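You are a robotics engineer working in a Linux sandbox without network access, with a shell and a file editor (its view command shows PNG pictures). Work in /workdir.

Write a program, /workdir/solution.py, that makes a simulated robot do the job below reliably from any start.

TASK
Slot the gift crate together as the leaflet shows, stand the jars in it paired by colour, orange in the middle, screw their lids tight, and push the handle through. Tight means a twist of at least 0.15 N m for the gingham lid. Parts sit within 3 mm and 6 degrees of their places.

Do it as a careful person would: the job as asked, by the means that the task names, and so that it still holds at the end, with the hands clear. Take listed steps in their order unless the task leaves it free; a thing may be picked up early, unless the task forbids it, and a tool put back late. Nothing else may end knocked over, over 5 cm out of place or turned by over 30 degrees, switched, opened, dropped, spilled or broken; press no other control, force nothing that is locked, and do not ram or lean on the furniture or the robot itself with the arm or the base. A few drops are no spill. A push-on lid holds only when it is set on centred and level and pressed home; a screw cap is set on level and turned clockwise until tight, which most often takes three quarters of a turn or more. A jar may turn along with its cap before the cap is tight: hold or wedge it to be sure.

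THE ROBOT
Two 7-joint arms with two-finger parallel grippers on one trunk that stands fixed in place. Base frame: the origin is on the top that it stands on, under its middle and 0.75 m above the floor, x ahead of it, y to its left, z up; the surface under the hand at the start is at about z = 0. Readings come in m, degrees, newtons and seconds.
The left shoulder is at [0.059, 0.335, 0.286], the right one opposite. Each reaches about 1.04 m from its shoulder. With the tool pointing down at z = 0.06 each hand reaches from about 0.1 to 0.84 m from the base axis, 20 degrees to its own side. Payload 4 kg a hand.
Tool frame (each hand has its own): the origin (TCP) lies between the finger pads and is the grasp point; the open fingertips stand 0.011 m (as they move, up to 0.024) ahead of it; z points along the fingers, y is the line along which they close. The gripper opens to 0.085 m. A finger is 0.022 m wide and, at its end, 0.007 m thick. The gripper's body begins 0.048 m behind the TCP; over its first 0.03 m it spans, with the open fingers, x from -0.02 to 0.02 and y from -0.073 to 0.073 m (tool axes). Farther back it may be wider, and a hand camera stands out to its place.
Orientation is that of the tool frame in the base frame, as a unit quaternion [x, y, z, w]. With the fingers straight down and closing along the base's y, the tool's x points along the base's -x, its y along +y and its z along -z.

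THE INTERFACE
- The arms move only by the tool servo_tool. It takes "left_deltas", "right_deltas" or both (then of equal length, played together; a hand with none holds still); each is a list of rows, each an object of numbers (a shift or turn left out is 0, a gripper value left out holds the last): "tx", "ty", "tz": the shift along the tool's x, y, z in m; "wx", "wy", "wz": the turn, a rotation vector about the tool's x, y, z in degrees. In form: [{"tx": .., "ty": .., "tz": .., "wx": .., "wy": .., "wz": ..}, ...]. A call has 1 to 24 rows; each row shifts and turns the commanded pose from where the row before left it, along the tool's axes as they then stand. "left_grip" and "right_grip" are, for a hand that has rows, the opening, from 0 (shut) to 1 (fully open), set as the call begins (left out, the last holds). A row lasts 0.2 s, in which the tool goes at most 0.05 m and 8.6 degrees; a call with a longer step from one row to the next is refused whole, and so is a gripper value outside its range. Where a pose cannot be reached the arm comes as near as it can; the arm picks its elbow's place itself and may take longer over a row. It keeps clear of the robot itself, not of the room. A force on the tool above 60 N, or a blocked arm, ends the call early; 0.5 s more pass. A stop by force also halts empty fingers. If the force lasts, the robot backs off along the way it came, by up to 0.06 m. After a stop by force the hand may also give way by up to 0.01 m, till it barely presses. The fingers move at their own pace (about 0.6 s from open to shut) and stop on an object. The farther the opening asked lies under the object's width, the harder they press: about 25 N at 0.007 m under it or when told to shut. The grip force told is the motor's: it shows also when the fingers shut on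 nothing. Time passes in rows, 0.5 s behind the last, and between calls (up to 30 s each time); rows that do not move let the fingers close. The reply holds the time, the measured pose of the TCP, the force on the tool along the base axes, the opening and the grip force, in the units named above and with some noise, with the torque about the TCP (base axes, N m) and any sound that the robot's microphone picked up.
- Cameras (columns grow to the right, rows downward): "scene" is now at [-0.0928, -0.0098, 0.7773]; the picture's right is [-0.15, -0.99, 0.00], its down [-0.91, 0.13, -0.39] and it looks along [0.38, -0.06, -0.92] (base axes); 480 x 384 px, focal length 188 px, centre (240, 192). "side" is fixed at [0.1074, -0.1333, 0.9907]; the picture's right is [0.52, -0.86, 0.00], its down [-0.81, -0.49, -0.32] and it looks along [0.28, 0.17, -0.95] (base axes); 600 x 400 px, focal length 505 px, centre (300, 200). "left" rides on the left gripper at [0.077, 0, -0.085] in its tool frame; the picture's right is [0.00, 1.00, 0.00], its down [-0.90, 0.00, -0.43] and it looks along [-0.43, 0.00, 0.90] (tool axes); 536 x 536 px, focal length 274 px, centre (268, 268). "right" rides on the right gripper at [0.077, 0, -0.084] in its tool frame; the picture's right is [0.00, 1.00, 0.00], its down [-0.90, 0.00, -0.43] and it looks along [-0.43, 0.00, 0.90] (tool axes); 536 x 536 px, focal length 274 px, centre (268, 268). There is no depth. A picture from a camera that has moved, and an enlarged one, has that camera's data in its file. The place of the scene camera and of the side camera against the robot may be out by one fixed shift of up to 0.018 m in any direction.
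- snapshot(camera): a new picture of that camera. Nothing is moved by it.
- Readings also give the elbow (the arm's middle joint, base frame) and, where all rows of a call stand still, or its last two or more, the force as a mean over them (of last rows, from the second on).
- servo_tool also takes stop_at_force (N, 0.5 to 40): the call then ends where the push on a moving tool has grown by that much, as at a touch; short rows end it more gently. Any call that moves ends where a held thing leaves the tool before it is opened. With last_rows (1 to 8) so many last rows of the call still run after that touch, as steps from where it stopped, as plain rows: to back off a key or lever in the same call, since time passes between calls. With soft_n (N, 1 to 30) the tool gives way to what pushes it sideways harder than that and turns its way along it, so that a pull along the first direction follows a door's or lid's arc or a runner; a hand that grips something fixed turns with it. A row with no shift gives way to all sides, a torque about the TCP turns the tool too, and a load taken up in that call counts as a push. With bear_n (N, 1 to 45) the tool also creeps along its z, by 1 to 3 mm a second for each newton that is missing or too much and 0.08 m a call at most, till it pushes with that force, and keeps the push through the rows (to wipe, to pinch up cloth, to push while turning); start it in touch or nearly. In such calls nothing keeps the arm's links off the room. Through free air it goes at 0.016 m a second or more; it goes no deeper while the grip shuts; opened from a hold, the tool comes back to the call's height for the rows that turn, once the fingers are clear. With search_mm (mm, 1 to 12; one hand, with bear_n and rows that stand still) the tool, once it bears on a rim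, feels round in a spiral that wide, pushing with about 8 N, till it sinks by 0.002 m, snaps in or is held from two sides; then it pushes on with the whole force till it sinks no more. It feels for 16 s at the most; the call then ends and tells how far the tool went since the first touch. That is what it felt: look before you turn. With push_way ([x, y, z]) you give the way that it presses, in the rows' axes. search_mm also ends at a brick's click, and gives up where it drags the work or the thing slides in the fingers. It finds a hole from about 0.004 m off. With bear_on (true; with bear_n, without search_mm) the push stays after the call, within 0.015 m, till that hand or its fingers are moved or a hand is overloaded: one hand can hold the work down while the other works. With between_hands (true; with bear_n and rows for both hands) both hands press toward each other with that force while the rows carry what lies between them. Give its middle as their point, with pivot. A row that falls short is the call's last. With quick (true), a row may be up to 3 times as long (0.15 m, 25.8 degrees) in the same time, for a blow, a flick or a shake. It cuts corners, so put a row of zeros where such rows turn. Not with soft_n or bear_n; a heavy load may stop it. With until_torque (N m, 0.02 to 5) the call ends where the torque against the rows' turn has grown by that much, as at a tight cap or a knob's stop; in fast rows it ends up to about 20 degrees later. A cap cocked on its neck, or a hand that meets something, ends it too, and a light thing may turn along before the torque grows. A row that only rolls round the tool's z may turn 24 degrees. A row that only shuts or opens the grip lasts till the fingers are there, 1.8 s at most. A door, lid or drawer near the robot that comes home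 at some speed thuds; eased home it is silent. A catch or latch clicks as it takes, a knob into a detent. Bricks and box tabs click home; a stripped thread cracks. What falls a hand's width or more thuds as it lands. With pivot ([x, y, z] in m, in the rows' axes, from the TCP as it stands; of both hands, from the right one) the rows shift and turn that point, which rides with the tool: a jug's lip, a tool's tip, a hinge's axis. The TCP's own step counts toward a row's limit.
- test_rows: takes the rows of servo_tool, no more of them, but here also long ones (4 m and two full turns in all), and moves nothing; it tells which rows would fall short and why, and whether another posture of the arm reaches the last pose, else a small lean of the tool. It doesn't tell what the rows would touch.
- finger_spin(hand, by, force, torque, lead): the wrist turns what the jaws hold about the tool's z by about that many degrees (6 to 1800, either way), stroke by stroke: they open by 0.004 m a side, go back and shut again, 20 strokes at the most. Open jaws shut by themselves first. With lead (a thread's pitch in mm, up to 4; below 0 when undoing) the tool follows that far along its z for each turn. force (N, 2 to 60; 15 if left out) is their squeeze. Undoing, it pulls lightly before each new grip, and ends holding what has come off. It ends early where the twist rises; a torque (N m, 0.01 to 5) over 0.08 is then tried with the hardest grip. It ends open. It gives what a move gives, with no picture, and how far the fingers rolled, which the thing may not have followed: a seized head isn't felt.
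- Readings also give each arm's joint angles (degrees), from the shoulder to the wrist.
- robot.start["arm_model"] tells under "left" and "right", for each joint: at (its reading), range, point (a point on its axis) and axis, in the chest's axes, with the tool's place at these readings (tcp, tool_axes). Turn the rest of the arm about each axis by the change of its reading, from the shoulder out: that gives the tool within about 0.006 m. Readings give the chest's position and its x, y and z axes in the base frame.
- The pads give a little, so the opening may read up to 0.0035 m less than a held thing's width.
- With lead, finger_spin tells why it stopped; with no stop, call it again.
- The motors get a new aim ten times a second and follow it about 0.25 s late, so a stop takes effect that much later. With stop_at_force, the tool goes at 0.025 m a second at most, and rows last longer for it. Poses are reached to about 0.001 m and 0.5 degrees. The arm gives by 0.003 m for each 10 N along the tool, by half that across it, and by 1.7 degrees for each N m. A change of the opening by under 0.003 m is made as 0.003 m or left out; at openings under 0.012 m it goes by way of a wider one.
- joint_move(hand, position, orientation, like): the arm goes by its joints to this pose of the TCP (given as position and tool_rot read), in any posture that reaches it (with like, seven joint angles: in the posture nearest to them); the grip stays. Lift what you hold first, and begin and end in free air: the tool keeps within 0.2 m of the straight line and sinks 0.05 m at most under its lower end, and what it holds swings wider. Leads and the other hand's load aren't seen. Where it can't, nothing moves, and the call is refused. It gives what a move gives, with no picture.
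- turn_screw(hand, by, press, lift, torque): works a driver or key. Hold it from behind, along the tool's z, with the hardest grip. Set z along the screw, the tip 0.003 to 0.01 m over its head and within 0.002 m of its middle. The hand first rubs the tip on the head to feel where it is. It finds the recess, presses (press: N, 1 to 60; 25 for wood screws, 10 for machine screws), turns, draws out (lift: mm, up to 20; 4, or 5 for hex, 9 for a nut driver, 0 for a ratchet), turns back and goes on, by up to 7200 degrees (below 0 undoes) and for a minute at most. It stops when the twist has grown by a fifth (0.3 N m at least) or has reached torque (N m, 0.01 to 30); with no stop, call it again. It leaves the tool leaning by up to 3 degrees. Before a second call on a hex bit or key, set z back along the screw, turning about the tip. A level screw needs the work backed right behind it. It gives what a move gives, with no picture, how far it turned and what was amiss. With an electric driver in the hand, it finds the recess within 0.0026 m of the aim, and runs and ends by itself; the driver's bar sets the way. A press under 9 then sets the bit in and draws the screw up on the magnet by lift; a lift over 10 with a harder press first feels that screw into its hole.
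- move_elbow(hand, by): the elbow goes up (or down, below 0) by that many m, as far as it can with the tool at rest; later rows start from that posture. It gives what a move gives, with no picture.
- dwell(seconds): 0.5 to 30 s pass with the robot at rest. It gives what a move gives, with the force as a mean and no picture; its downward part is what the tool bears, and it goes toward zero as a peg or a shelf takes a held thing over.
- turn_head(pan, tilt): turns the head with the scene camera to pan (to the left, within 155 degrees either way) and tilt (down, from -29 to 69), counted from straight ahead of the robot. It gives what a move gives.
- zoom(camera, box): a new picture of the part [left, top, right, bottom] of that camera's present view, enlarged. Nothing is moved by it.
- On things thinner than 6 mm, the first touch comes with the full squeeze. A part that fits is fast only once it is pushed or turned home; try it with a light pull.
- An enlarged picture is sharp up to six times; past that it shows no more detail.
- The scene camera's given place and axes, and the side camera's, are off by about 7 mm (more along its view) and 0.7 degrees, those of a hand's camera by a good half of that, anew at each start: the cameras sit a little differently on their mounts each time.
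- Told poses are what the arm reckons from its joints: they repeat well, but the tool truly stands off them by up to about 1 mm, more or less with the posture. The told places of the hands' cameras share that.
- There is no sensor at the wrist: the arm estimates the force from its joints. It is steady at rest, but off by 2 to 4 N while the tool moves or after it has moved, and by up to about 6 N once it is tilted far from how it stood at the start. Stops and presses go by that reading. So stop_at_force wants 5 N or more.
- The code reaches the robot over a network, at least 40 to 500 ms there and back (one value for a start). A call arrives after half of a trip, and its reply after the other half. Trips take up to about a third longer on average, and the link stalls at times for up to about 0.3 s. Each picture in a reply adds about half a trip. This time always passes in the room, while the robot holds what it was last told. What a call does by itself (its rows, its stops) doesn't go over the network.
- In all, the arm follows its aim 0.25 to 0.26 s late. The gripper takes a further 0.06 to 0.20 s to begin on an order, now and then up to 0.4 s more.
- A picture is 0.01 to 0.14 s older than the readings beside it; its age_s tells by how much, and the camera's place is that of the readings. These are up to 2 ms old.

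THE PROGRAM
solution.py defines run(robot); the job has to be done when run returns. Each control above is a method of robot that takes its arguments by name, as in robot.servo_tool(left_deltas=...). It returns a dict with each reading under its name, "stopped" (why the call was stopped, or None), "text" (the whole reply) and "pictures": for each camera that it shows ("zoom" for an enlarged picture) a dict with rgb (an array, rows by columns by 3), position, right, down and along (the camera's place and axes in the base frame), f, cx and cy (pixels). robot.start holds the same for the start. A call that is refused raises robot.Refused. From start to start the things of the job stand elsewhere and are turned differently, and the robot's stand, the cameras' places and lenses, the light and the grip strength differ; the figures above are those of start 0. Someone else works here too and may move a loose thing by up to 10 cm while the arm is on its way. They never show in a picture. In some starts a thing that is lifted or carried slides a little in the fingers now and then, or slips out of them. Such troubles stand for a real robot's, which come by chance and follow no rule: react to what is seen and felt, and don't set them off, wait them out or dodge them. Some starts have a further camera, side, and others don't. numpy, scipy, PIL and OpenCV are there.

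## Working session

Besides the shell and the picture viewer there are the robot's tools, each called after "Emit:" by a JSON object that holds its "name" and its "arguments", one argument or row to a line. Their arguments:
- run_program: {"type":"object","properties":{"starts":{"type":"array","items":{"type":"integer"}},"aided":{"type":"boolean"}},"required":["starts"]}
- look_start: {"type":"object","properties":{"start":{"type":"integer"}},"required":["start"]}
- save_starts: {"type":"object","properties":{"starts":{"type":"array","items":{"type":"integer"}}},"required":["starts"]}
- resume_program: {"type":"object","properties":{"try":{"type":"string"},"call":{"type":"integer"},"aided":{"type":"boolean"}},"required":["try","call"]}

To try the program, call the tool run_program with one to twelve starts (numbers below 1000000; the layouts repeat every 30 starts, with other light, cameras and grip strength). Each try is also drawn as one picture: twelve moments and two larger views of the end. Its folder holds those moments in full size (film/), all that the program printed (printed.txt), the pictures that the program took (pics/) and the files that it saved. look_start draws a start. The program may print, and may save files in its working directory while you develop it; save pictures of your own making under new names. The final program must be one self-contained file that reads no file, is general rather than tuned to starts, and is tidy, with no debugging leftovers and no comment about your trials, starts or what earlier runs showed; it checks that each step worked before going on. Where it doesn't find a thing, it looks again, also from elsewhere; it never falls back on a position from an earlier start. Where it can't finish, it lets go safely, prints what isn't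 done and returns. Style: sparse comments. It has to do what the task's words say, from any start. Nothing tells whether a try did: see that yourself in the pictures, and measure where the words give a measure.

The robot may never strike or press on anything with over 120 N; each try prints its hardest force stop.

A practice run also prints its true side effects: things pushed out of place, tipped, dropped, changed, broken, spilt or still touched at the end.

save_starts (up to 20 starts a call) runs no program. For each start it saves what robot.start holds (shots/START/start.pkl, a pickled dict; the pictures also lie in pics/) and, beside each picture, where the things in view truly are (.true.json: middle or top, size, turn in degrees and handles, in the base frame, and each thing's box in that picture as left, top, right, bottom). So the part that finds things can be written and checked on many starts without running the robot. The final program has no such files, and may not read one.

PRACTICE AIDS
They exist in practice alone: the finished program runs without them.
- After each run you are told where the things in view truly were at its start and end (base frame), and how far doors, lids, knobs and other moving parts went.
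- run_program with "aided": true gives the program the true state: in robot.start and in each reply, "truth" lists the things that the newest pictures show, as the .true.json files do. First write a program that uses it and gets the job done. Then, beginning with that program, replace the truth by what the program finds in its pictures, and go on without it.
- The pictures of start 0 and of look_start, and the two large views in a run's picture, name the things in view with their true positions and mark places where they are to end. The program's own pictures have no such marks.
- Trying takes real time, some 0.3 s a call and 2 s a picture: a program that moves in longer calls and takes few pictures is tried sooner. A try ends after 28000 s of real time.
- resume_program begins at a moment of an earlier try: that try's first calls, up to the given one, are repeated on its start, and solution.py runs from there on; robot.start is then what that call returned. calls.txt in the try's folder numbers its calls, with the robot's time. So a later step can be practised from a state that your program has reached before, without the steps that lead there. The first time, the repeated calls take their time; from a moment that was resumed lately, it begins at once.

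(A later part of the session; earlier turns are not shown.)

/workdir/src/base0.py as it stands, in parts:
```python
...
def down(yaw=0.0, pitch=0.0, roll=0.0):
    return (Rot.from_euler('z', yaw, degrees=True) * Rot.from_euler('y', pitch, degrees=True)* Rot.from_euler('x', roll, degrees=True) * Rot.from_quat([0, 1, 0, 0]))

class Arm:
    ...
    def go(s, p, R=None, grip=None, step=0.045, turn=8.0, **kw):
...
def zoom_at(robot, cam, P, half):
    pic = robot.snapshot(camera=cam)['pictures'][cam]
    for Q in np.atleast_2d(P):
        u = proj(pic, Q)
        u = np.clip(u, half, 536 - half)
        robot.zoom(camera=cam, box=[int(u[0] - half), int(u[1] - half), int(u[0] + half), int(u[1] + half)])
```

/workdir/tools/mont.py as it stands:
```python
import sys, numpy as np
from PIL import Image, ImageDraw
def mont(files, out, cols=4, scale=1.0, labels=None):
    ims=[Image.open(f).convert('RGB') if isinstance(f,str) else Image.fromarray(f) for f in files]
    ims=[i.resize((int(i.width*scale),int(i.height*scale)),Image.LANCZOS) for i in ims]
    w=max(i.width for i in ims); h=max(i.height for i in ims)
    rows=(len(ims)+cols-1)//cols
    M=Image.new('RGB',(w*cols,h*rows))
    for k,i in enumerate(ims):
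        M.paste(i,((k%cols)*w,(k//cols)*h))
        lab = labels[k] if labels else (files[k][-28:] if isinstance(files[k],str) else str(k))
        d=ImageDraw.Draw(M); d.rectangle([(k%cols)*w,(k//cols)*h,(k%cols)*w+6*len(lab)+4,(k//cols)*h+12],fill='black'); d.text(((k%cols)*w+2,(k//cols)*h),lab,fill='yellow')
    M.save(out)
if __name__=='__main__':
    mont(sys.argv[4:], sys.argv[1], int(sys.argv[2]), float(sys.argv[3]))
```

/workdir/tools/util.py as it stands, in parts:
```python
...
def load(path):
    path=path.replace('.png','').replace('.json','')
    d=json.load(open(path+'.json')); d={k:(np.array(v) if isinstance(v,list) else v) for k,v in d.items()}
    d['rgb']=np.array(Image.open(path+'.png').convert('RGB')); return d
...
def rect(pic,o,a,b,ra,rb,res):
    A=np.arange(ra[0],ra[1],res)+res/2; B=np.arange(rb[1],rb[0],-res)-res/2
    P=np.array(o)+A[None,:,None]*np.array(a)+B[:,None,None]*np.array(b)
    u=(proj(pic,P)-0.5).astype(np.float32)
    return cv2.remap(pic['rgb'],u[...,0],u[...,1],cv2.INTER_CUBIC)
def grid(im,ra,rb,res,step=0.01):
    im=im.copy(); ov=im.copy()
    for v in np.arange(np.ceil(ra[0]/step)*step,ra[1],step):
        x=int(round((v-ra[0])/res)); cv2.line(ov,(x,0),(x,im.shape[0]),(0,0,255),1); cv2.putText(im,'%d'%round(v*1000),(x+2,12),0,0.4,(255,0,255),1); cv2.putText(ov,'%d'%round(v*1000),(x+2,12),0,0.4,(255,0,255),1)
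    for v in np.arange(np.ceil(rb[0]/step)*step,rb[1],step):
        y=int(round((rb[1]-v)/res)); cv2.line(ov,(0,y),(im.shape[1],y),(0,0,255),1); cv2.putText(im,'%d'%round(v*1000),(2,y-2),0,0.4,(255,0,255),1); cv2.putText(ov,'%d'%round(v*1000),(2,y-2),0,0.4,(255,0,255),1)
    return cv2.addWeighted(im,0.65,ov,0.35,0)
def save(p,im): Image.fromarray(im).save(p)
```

View /workdir/v/a.png

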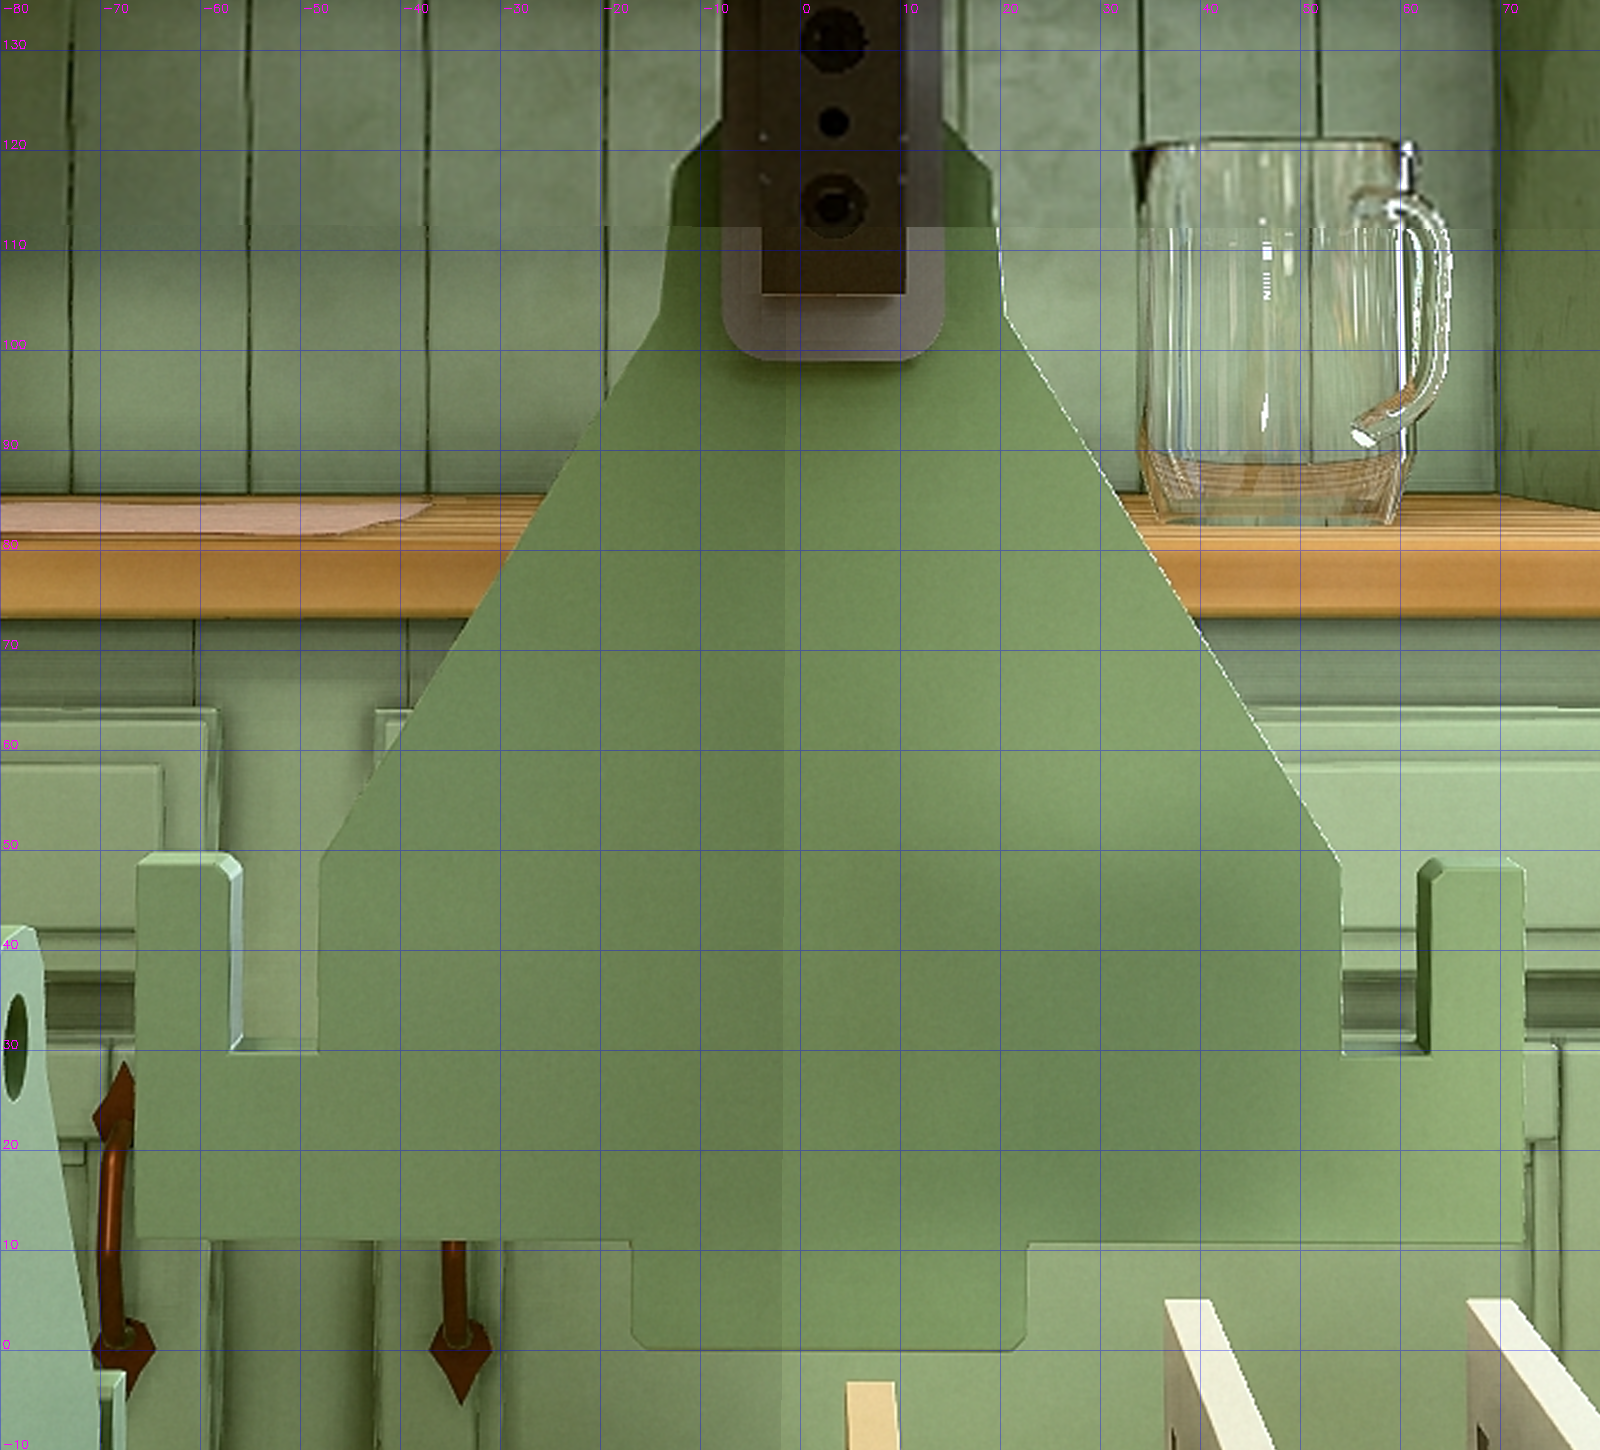

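View /workdir/v/b.png

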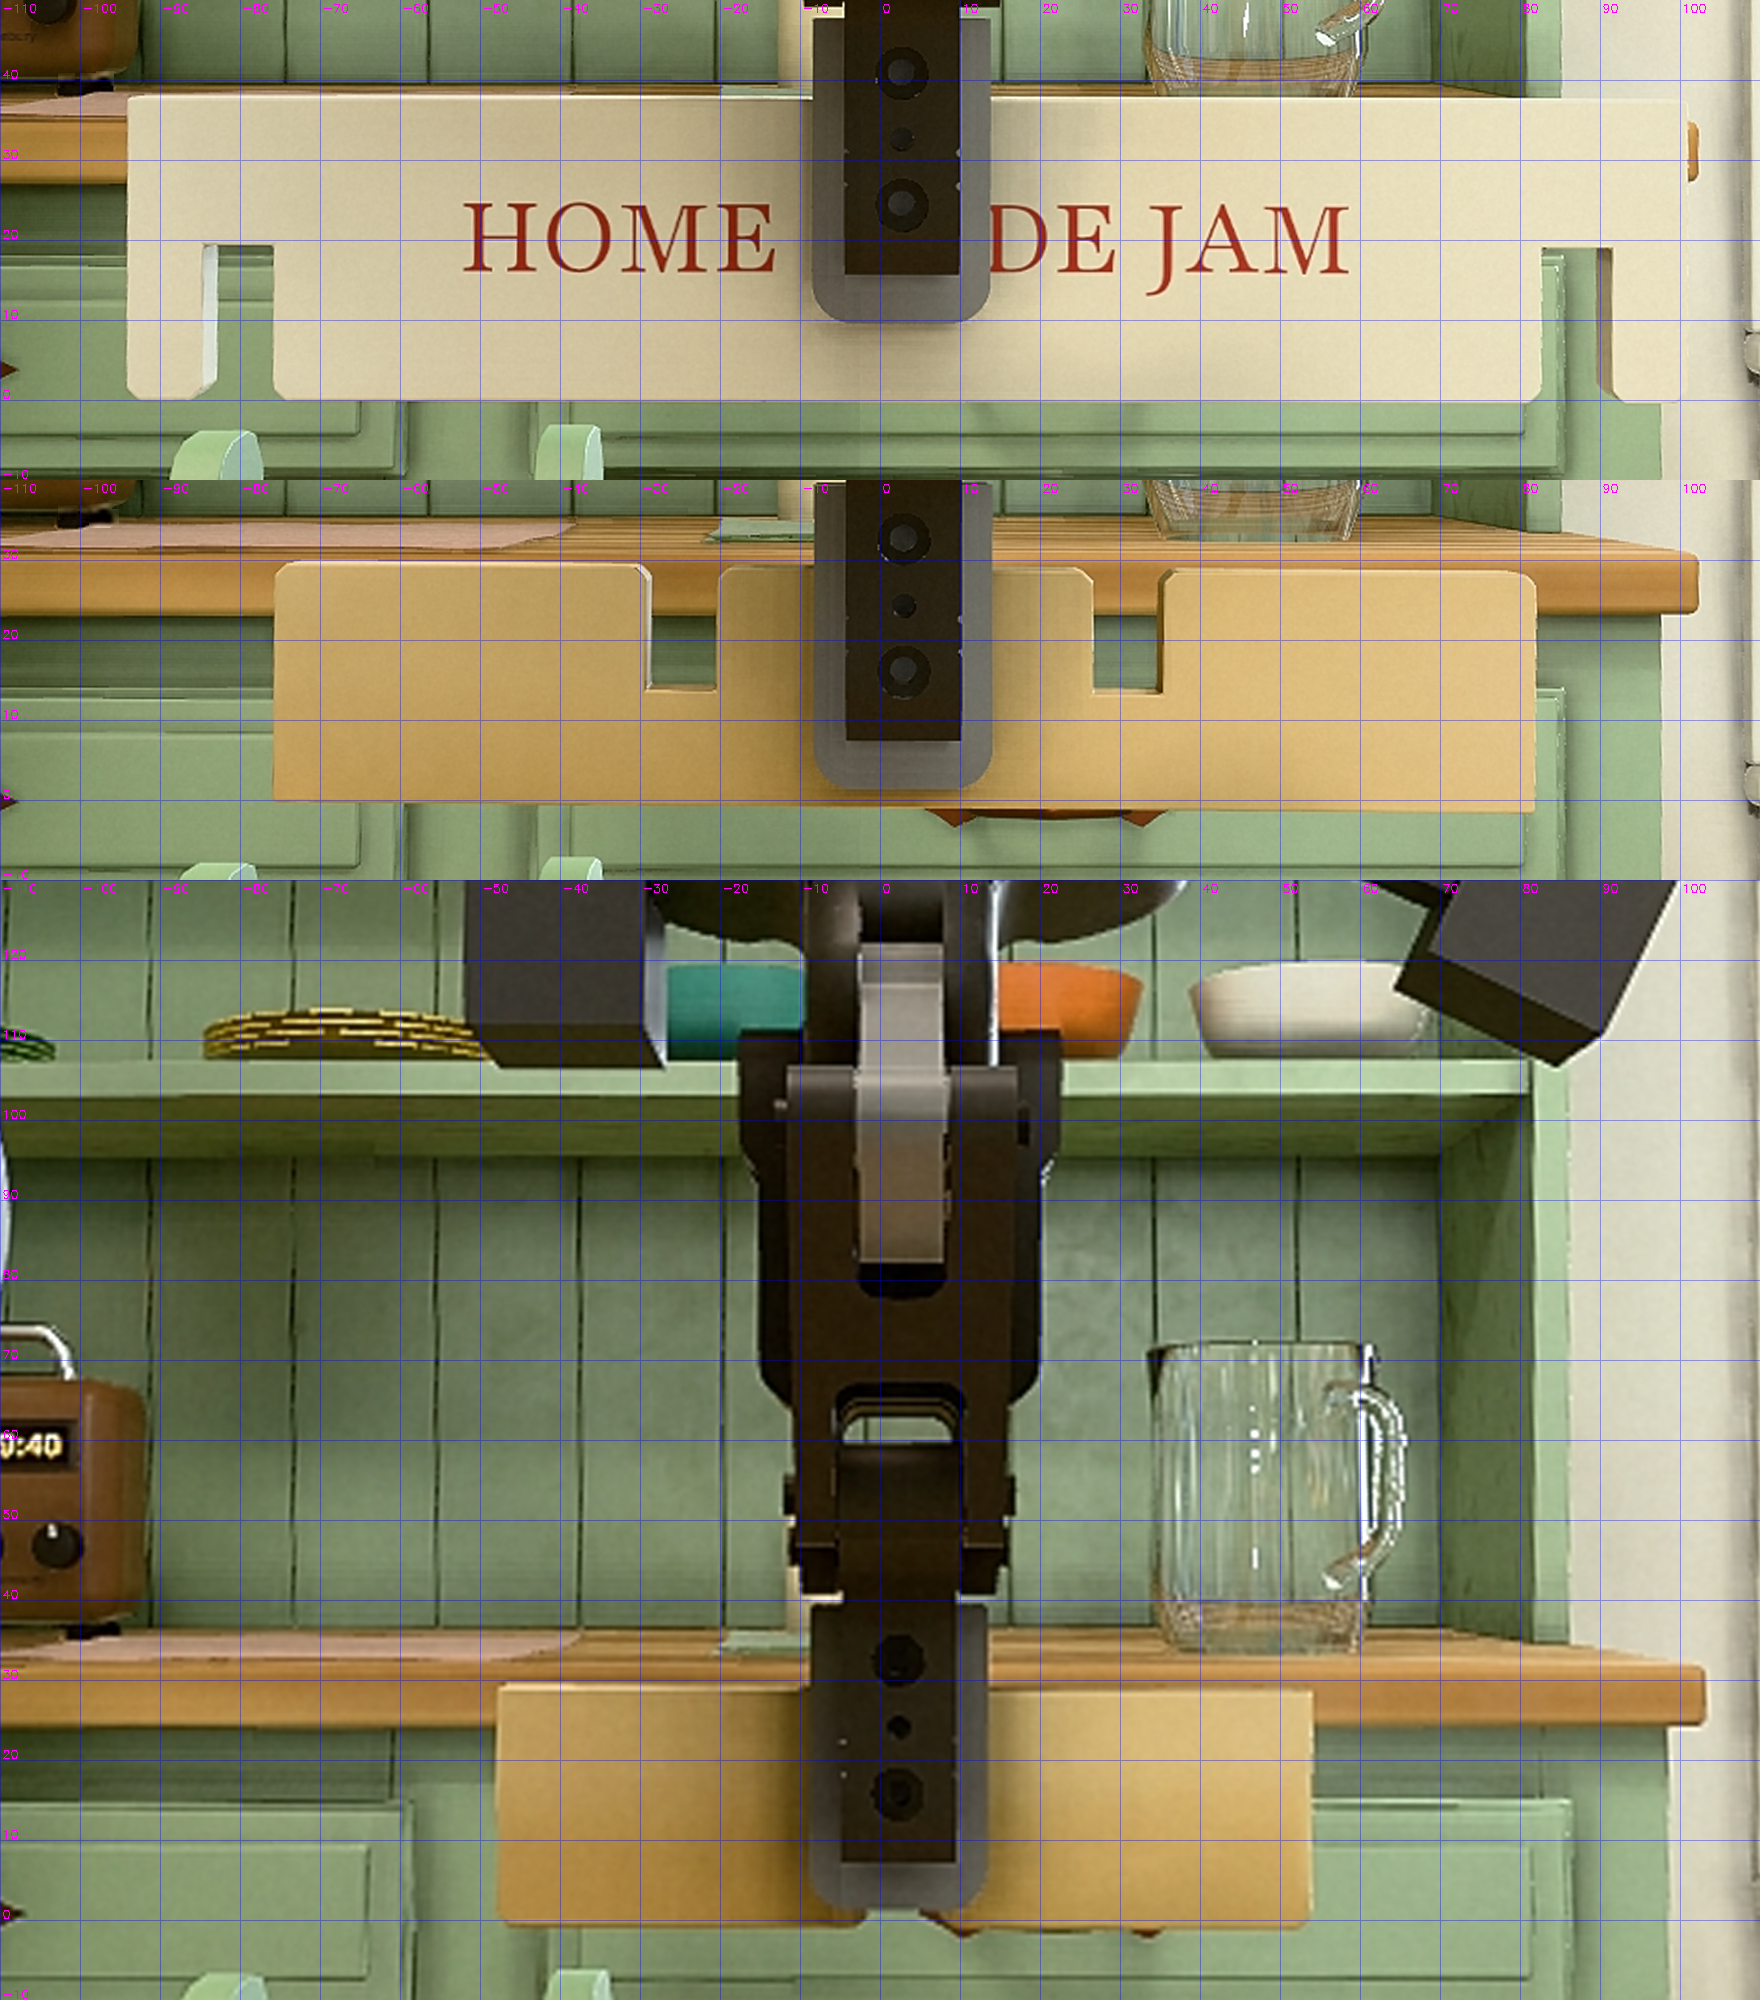

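```bash
cd /workdir && cat src/base0.py > solution.py; cat >> solution.py <<'EOF'

def run(robot):
    L, R = Arm(robot, 'left'), Arm(robot, 'right')
    L.go([0.40, 0.3, 0.33], down(90))
    R.go([0.40, -0.10, 0.25], down(60, 0))
    R.go([0.40, -0.10, 0.22], down(90, -55))
    L.go([0.40, 0.13, 0.25], down(90))
    L.go([0.40, 0.13, 0.17], down(90))
    for g in (1.0, 0.6, 0.5, 0.1):
        L.go(L.p, grip=g); L.go(L.p)
        print(g, L.open)
        zoom_at(robot, 'right', [[0.40, 0.13, 0.22]], 120)
    L.go([0.40, 0.13, 0.3], down(90))
    # end, gripped off the hole
    L.go([0.348, 0.185, 0.3], grip=0.3)
    L.go([0.348, 0.185, 0.10])
    L.go(L.p, grip=0)
    L.go([0.348, 0.185, 0.3])
    L.go([0.365, 0.08, 0.25], down(90))
    L.go([0.365, 0.08, 0.17], down(180))
    zoom_at(robot, 'right', [[0.33, 0.08, 0.19]], 45)
    L.go([0.365, 0.08, 0.25], down(90))
    L.go([0.348, 0.185, 0.25])
    L.go([0.348, 0.185, 0.13])
    L.go([0.348, 0.185, 0.10], step=0.01, stop_at_force=10)
    L.go(L.p, grip=0.3)
    L.go([0.348, 0.185, 0.3])
    L.go([0.42, 0.15, 0.25], down(90))
    L.go([0.42, 0.15, 0.25], down(180))
    L.go([0.42, 0.10, 0.22], down(270, -55))
    print(L.rep['text'])
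    R.go([0.40, -0.15, 0.25], down(0))
    for name, c, z, g in [('jar', (0.437, -0.17), 0.074, 0.7), ('lid', (0.36, -0.155), 0.033, 0.7), ('handle', (0.515, -0.06), 0.041, 0.35)]:
        o = down(-90)
        R.go([c[0], c[1], 0.2], o, grip=g)
        R.go([c[0], c[1], z + 0.03])
        zoom_at(robot, 'right', [[c[0], c[1], z - 0.02]], 100)
        R.go([c[0], c[1], z], step=0.01, stop_at_force=10)
        rep = R.go(R.p, grip=0.0)
        print(name, R.open, R.mp, rep['right_gripper_force'])
        R.go([c[0], c[1], 0.2])
        robot.snapshot(camera='right')
        R.go([0.42, -0.08, 0.2 if name != 'lid' else 0.26], down(-90))
        P = R.p - [0, 0, 0.03]
        zoom_at(robot, 'left', P, 70)
        R.go([0.42 if name != 'handle' else 0.37, -0.08, 0.18], down(0))
        print([t for t in R.rep['truth'] if t['centre'][2] > 0.1])
        if name == 'handle':
            zoom_at(robot, 'left', [[0.53, -0.08, 0.162], [0.34, -0.08, 0.162]], 45)
        else:
            zoom_at(robot, 'left', R.p - [0, 0, 0.03], 60)
        R.go([c[0], c[1], 0.2], o)
        R.go([c[0], c[1], z + 0.02])
        R.go([c[0], c[1], z], step=0.01, stop_at_force=10)
        R.go(R.p, grip=g)
        R.go([c[0], c[1], 0.2])
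EOF
```

```text
(no output)
```

Emit:
{"name": "run_program", "arguments": {
  "starts": [4],
  "aided": true
}}

```text
start 4: the program ran to its end; ended at 147 s after 98 calls; force stops 0; side effects: none; picture: runs/005_start4/film.png
truly, at the start (base frame, m): crate end middle [0.348, 0.22, 0.072], turned -90.0 degrees; crate side middle [0.515, 0.27, 0.028], turned -90.0 degrees; short divider middle [0.455, 0.07, 0.024], turned -90.0 degrees; crate end middle [0.292, 0.22, 0.072], turned -90.0 degrees; crate side middle [0.463, 0.27, 0.028], turned -90.0 degrees; short divider middle [0.455, -0.07, 0.024], turned -90.0 degrees; long divider middle [0.408, 0.27, 0.024], turned -90.0 degrees; little cherry jam jar middle [0.513, -0.17, 0.035], turned -90.0 degrees; little cherry jam jar middle [0.437, -0.25, 0.035], turned -90.0 degrees; little apricot jam jar middle [0.533, -0.238, 0.035], turned -67.0 degrees; little apricot jam jar middle [0.437, -0.33, 0.035], turned -90.0 degrees; little grape jam jar middle [0.513, -0.33, 0.035], turned -90.0 degrees; little grape jam jar middle [0.437, -0.17, 0.035], turned -90.0 degrees; crate handle middle [0.515, 0.0, 0.023], turned 0.0 degrees; gingham lid middle [0.36, -0.155, 0.015], turned -143.0 degrees; gingham lid middle [0.196, -0.176, 0.006], turned 12.0 degrees
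truly, at the end (base frame, m): crate end middle [0.347, 0.22, 0.072], turned -90.0 degrees; crate side middle [0.514, 0.268, 0.028], turned -90.0 degrees; short divider middle [0.453, 0.069, 0.024], turned -90.0 degrees; crate end middle [0.291, 0.22, 0.072], turned -90.0 degrees; crate side middle [0.462, 0.269, 0.028], turned -90.0 degrees; short divider middle [0.452, -0.071, 0.024], turned -90.0 degrees; long divider middle [0.407, 0.269, 0.024], turned -90.0 degrees; little cherry jam jar middle [0.51, -0.172, 0.035], turned -90.0 degrees; little cherry jam jar middle [0.433, -0.251, 0.035], turned -90.0 degrees; little apricot jam jar middle [0.53, -0.24, 0.035], turned -67.0 degrees; little apricot jam jar middle [0.433, -0.331, 0.035], turned -90.0 degrees; little grape jam jar middle [0.509, -0.332, 0.035], turned -90.0 degrees; little grape jam jar middle [0.433, -0.171, 0.035], turned -90.0 degrees; crate handle middle [0.513, -0.002, 0.023], turned 0.0 degrees; gingham lid middle [0.355, -0.156, 0.015], turned -143.0 degrees; gingham lid middle [0.196, -0.176, 0.006], turned 12.0 degrees
1.0 0.0852
0.6 0.0512
0.5 0.0424
0.1 0.0084
time_s: 62.8
left_position: [0.4204, 0.1, 0.2205]
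left_tool_rot: [0.627, 0.627, -0.326, 0.328]
left_force: [-0.5, -0.6, -3.1]
left_torque: [-0.5, -0.16, 0.0]
left_opening: 0.026
left_gripper_force: 0.1
left_joint angles: [4.7, 26.9, 11.6, 120.6, -68.8, 68.2, -35.0]
left_elbow: [0.2511, 0.3198, 0.6609]
right_position: [0.4003, -0.1001, 0.22]
right_tool_rot: [-0.627, 0.628, 0.327, 0.326]
right_force: [0.4, -1.1, 2.4]
right_torque: [-0.23, -0.05, -0.18]
right_opening: 0.0852
right_gripper_force: 0.0
right_joint angles: [-9.5, 118.1, -167.4, 123.5, 84.7, 113.5, 175.4]
right_elbow: [0.4242, -0.4092, 0.0889]
left joints allow a turn about the tool's z of: [340.0, -140.0]
chest position: [-0.0001, -0.0, 0.2858]
chest axes: [[1.0, 0.0, 0.0], [0.0, 1.0, 0.0], [0.0, 0.0, 1.0]]
head pan, tilt: [5.0, 61.0]
jar 0.036 [ 0.4379 -0.1705  0.0753] 24.8
[{'name': 'little grape jam jar', 'centre': [0.419, -0.08, 0.139], 'size': [0.044, 0.044, 0.052], 'yaw': 0.0, 'tilt': 1, 'foot_top_z': [0.113, 0.165]}]
[]
STOP stopped in row 3 (right hand): the force on the tool changed by as much as was asked; the commanded pose now lies on the row's line, as far along as the tool got
lid 0.042 [ 0.3597 -0.1556  0.0334] 25.4
[{'name': 'gingham lid', 'centre': [0.419, -0.079, 0.162], 'size': [0.042, 0.042, 0.011], 'yaw': -53.0, 'tilt': 1, 'foot_top_z': [0.156, 0.167]}]
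handle 0.022 [ 0.5162 -0.0598  0.0411] 25.0
[]
STOP stopped in row 3 (right hand): the held thing left the tool; the commanded pose is now the measured one
[]
[]
STOP stopped in row 2 (right hand): the force on the tool changed by as much as was asked; the commanded pose now lies on the row's line, as far along as the tool got
```

```bash
cd /workdir; python3 - <<'EOF'
import glob,sys
sys.path.insert(0,'tools')
from mont import mont
from PIL import Image
import numpy as np
fs=sorted(glob.glob('runs/005_start4/pics/*_zoom.png'))
ims=[np.array(Image.open(f).convert('RGB').rotate(180)) for f in fs]
mont(ims,'v/m1.png',5,0.72,[f[-12:] for f in fs])
EOF
```

```text
(no output)
```

View /workdir/v/m1.png

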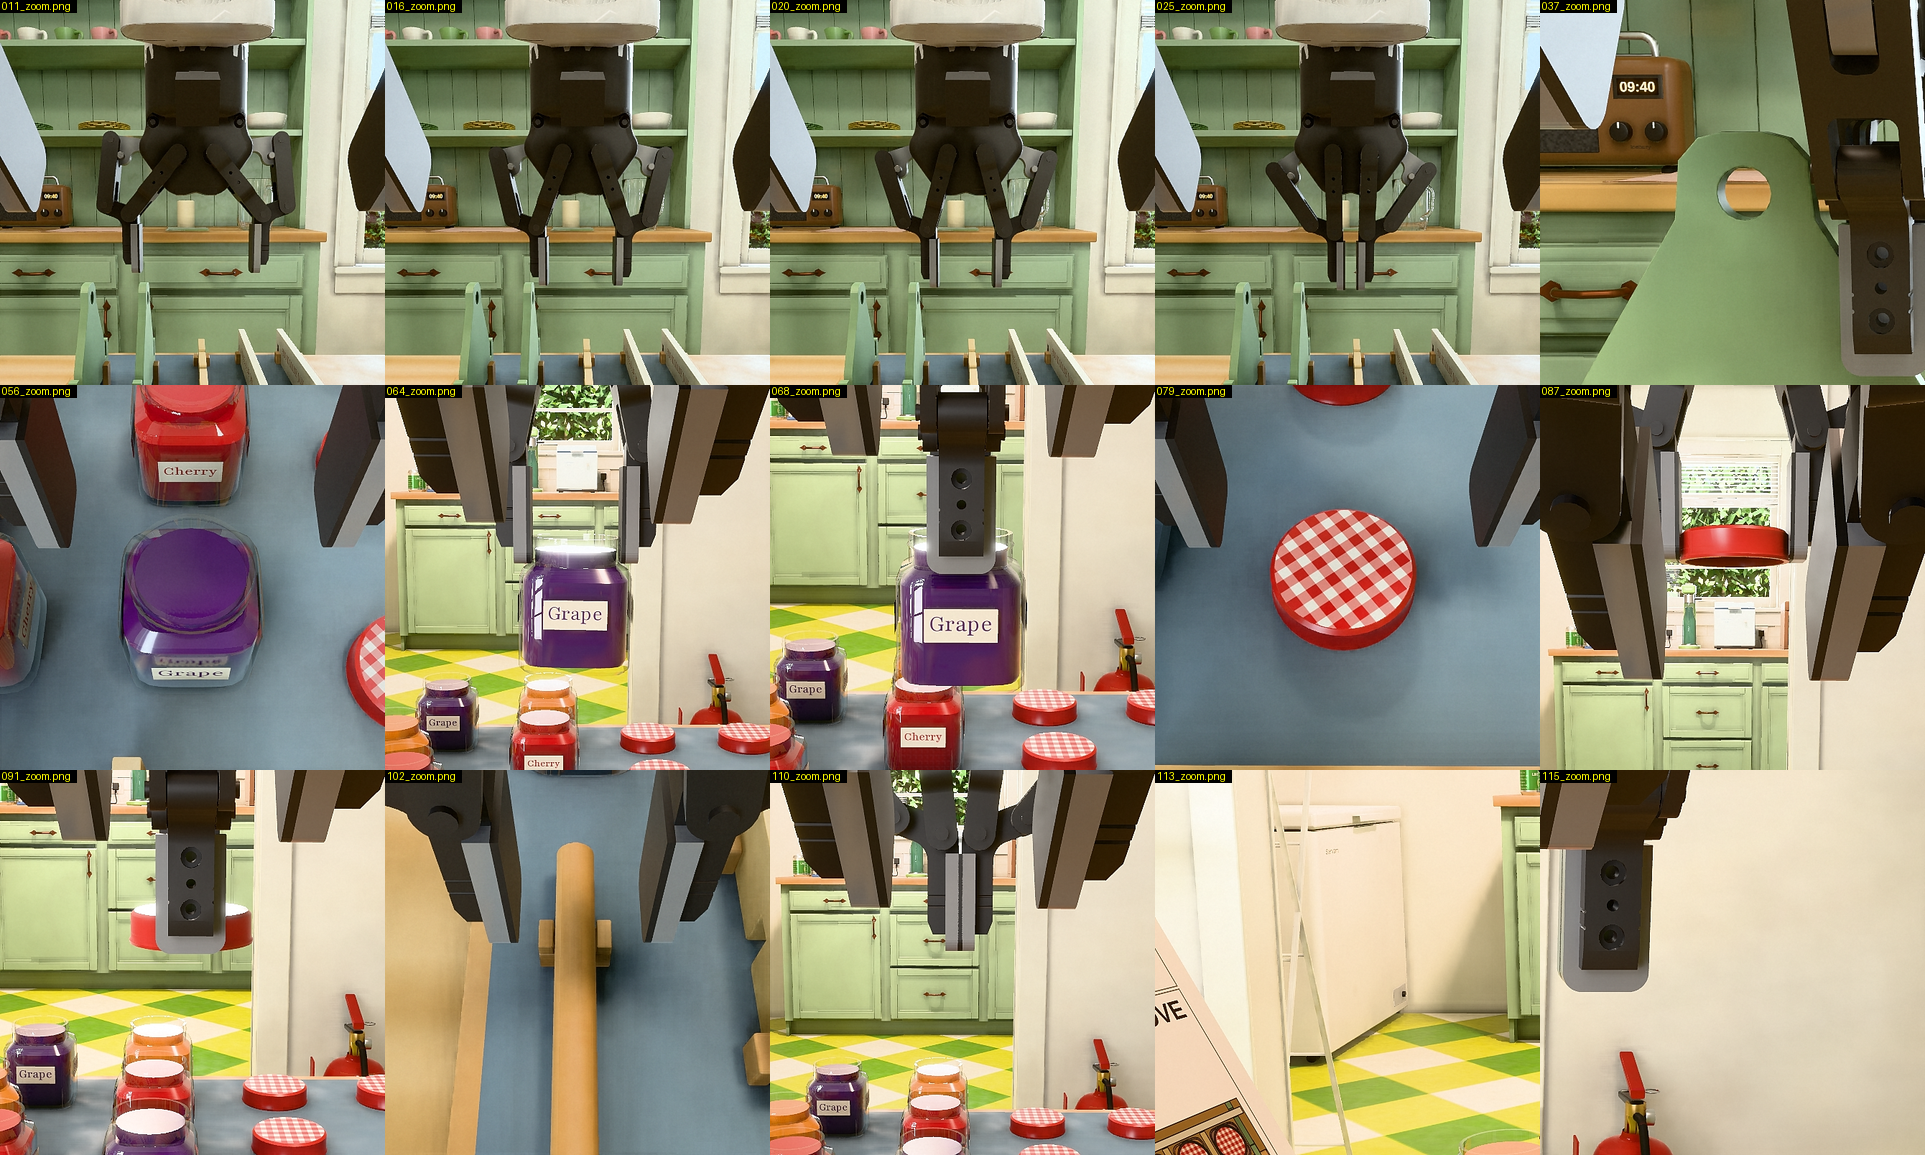

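```bash
cd /workdir && python3 - <<'EOF'
import sys; sys.path.insert(0,'tools')
from util import *
p='runs/005_start4/pics/'
def one(f,o,ra,rb,res,a=[1,0,0]):
    return grid(rect(load(p+f),o,a,[0,0,1],ra,rb,res),ra,rb,res)
g=[one(f+'_zoom',[0.403,0.12,0.17],(-0.085,0.0),(-0.03,0.16),0.0002) for f in ('011','020','025')]
h=one('037_zoom',[0.333,0.076,0.079],(-0.025,0.025),(0.080,0.1275),0.0001)
j=one('068_zoom',[0.419,-0.08,0.113],(-0.03,0.03),(-0.005,0.0425+0.02),0.0001)
j=cv2.resize(j,(500,int(j.shape[0]*500/600)))
r=np.vstack([h,j]); 
G=np.hstack(g); G=np.vstack([G,np.zeros((r.shape[0]-G.shape[0],G.shape[1],3),np.uint8)])
save('v/a.png',np.hstack([G,r]))
p='runs/003_start4/pics/'
ra,rb=(-0.42,0.42),(0.15,0.58)
im=rect(load(p+'017_left'),[0,0,0.021],[0,-1,0],[1,0,0],(-0.13,0.13),(0.22,0.42),0.0002)
save('v/b.png',grid(im,(-0.13,0.13),(0.22,0.42),0.0002))
EOF
```

```text
(no output)
```

View /workdir/v/a.png

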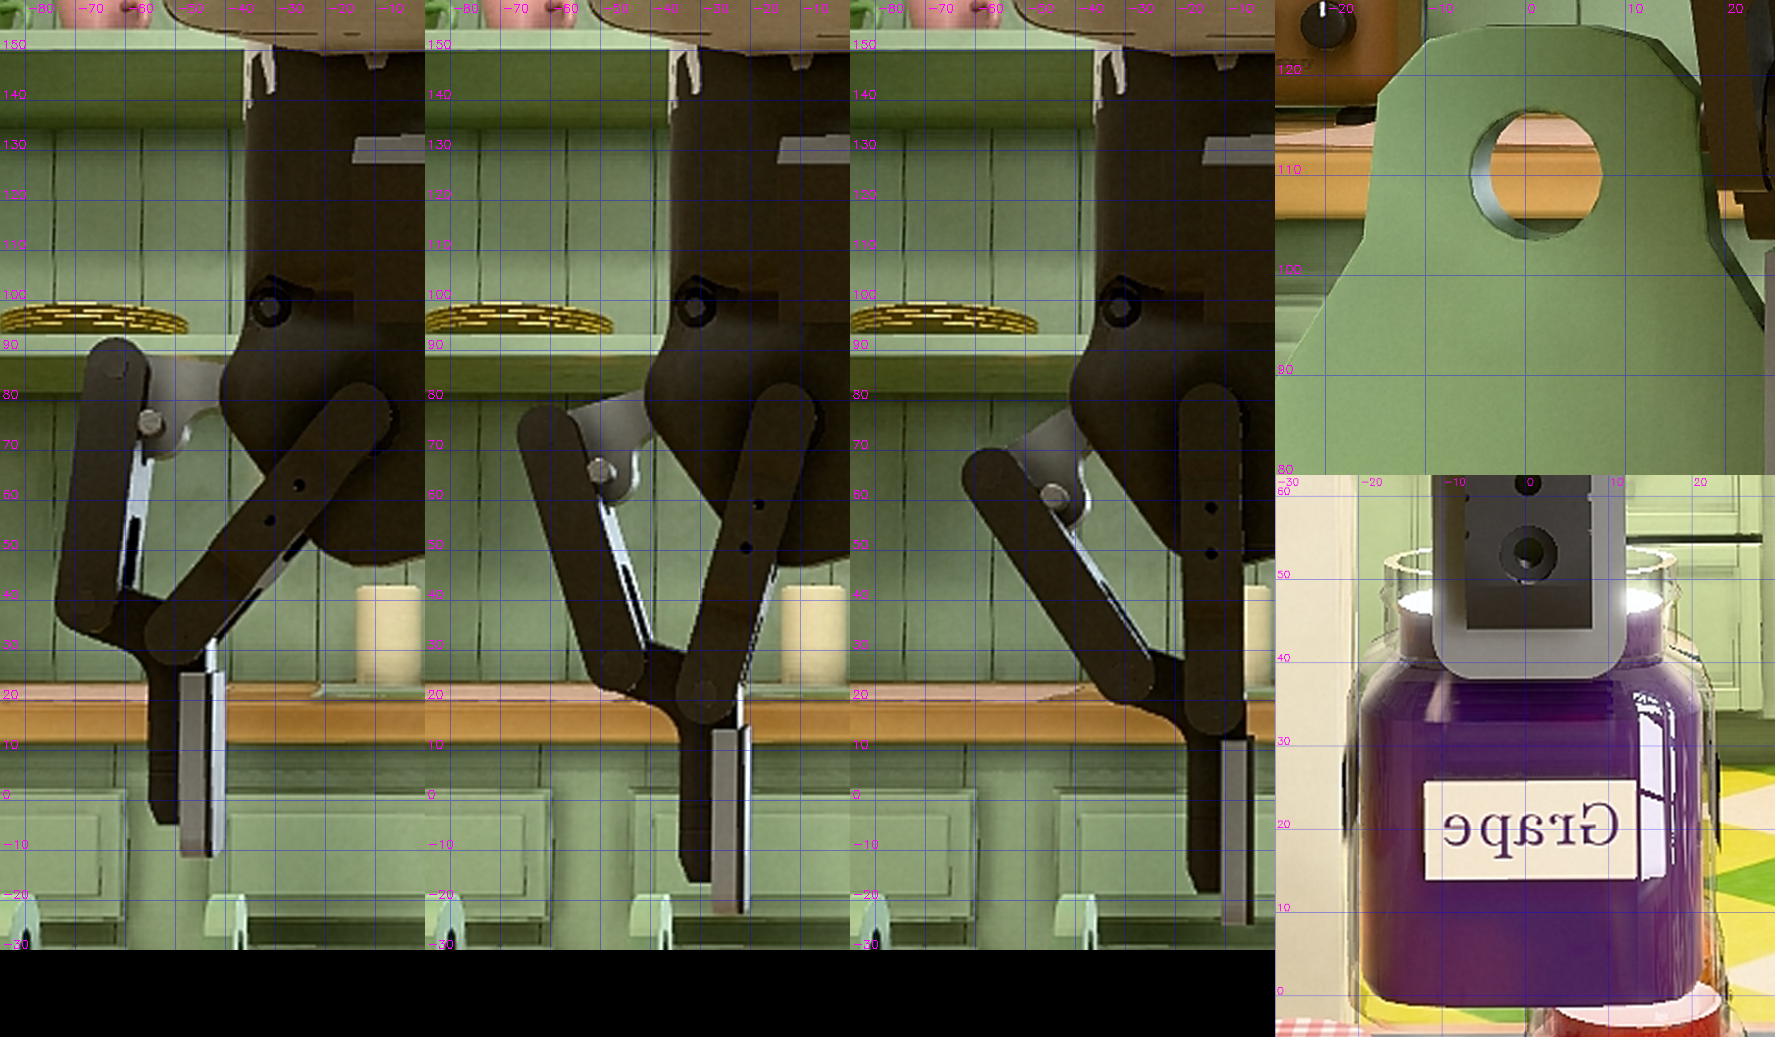

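View /workdir/v/b.png

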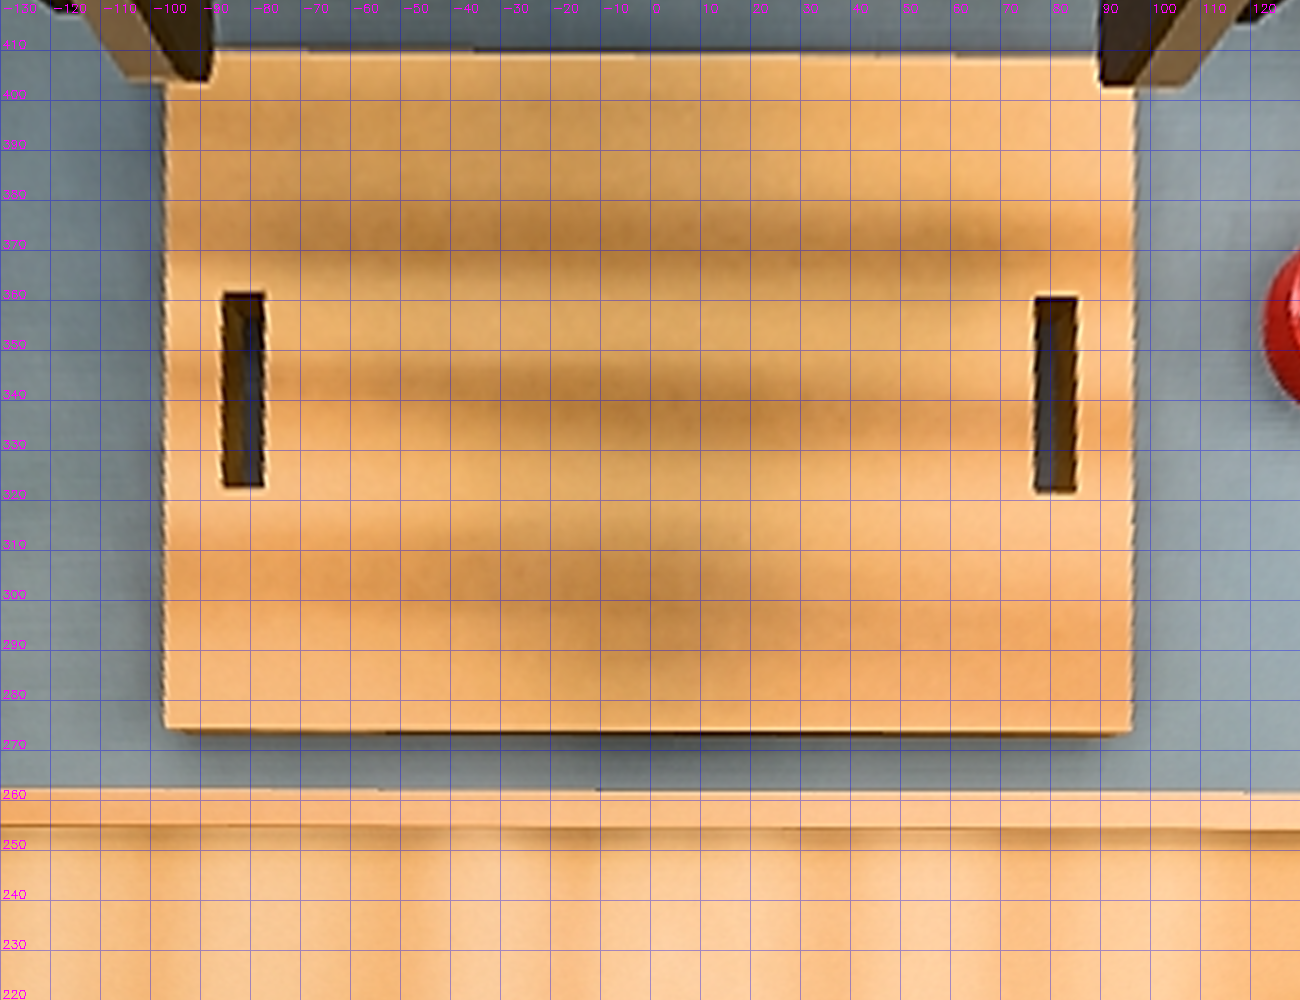

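```bash
cd /workdir && cat > src/dev_motion.py <<'EOF'
import numpy as np, cv2, pickle
from scipy.spatial.transform import Rotation as Rot

DOWN = np.diag([-1.0, 1.0, -1.0])
def rot(axis, deg):
    return Rot.from_euler(axis, deg, degrees=True).as_matrix()
def facing(yaw, pitch=0.0, roll=0.0):
    return rot('z', yaw) @ rot('y', pitch) @ rot('x', roll) @ DOWN
def rotvec(R):
    return Rot.from_matrix(R).as_rotvec()

class Arm:
    def __init__(s, robot, name):
        s.r, s.n = robot, name
        s.side = 1 if name == 'left' else -1
        s.read(robot.start)
        s.p, s.a = s.mp.copy(), np.zeros(3)
    def read(s, rep):
        s.rep = rep
        s.mp = np.array(rep[s.n + '_position']); s.mR = Rot.from_quat(rep[s.n + '_tool_rot']).as_matrix()
        s.f = np.array(rep[s.n + '_force']); s.open = rep[s.n + '_opening']; s.tq = np.array(rep[s.n + '_torque'])
    def rows(s, p0, a0, p, a, step, turn):
        n = int(max(1, np.ceil(np.linalg.norm(p - p0) / step), np.ceil(np.linalg.norm(a - a0) / turn)))
        out = []
        for k in range(n):
            R0, R1 = facing(*(a0 + (a - a0) * k / n)), facing(*(a0 + (a - a0) * (k + 1) / n))
            t = R0.T @ (p - p0) / n; w = np.degrees(rotvec(R0.T @ R1))
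            out.append(dict(zip(('tx', 'ty', 'tz', 'wx', 'wy', 'wz'), map(float, [*t, *w]))))
        return out
    def go(s, p=None, a=None, grip=None, step=0.04, turn=8.0, rest=0, pre=0, **kw):
        p = s.p if p is None else np.array(p, float)
        a = s.a if a is None else np.array((list(np.atleast_1d(a)) + [0, 0])[:3], float)
        rows = [{'tx': 0.0}] * pre + s.rows(s.p, s.a, p, a, step, turn) + [{'tx': 0.0}] * rest
        while rows:
            args = {s.n + '_deltas': rows[:24]}; rows = rows[24:]
            if grip is not None: args[s.n + '_grip'] = float(np.clip(grip / 0.085, 0, 1))
            rep = s.r.servo_tool(**args, **kw)
            s.read(rep)
            short = [l for l in rep['text'].split('\n') if 'reach' in l or 'sound' in l or 'heard' in l]
            if short: print(short)
            if rep['stopped'] or 'out of reach' in rep['text']:
                print('STOP', rep['stopped'], s.mp, s.f)
                d = p - s.p
                e = Rot.from_matrix(s.mR @ DOWN).as_euler('ZYX', degrees=True)
                e[0] += 360 * np.round(((s.a[0] + a[0]) / 2 - e[0]) / 360)
                if rep['stopped'] and "row's line" in rep['stopped']:
                    if np.linalg.norm(d) > 1e-6 and np.allclose(a, s.a):
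                        s.p = s.p + d * ((s.mp - s.p) @ d) / (d @ d)
                    else:
                        s.a = np.array([e[0], s.a[1], s.a[2]])
                else:
                    s.p, s.a = s.mp.copy(), e
                return False
        s.p, s.a = p, a
        return True
    def err(s):
        return np.round((s.mp - s.p) * 1000, 1), np.round(np.degrees(rotvec(s.mR @ facing(*s.a).T)), 2)
    def view(s, target, dist, yaw, pitch, row=-12.0):
        R = facing(yaw, pitch)
        ang = np.radians(25.4 + row)
        ray = R @ np.array([-np.sin(ang), 0, np.cos(ang)])
        return np.array(target) - ray * dist - R @ np.array([0.077, 0, -0.085])
    def snap(s):
        return s.r.snapshot(camera=s.n)['pictures'][s.n]
EOF
cat src/dev_motion.py > solution.py; cat >> solution.py <<'EOF'

def run(robot):
    L, R = Arm(robot, 'left'), Arm(robot, 'right')
    t = [t for t in robot.start['truth'] if t['name'] == 'crate handle']
    dx = t[0]['centre'][0] - 0.515 if t else 0
    for A in (L, R):
        A.go([0.42, 0.42 * A.side, 0.33], 60 * A.side, grip=0.085)
    for A in (L, R):
        s = A.side
        for p, a in [([0.42, 0.33 * s, 0.30], (90 * s, 15)), ([0.40, 0.10 * s, 0.30], (90 * s, 15)), ([0.45, 0.15 * s, 0.30], (180 * s, 10)), ([0.24, 0.12 * s, 0.28], (180 * s, 10))]:
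            A.go(p, a, rest=2)
            print(A.n, p, a, A.err(), A.rep[A.n + '_joint angles'], A.rep[A.n + '_elbow'])
            A.snap()
        for yaw, pitch, dist in [(270, 0, 0.25), (180, -15, 0.26), (180, 25, 0.30), (90, 0, 0.25), (10, 0, 0.25)]:
            p = A.view([0.34 + dx, 0, 0.021], dist, yaw * s, pitch, -15)
            A.go(p, (yaw * s, pitch), rest=2)
            print(A.n, p.round(3), yaw, pitch, A.err(), A.rep[A.n + '_joint angles'], A.rep[A.n + '_elbow'])
            A.snap()
        A.go([0.42, 0.1 * s, 0.3], 40 * s)
        A.go([0.42, 0.42 * s, 0.33], 60 * s)
EOF
```

```text
(no output)
```

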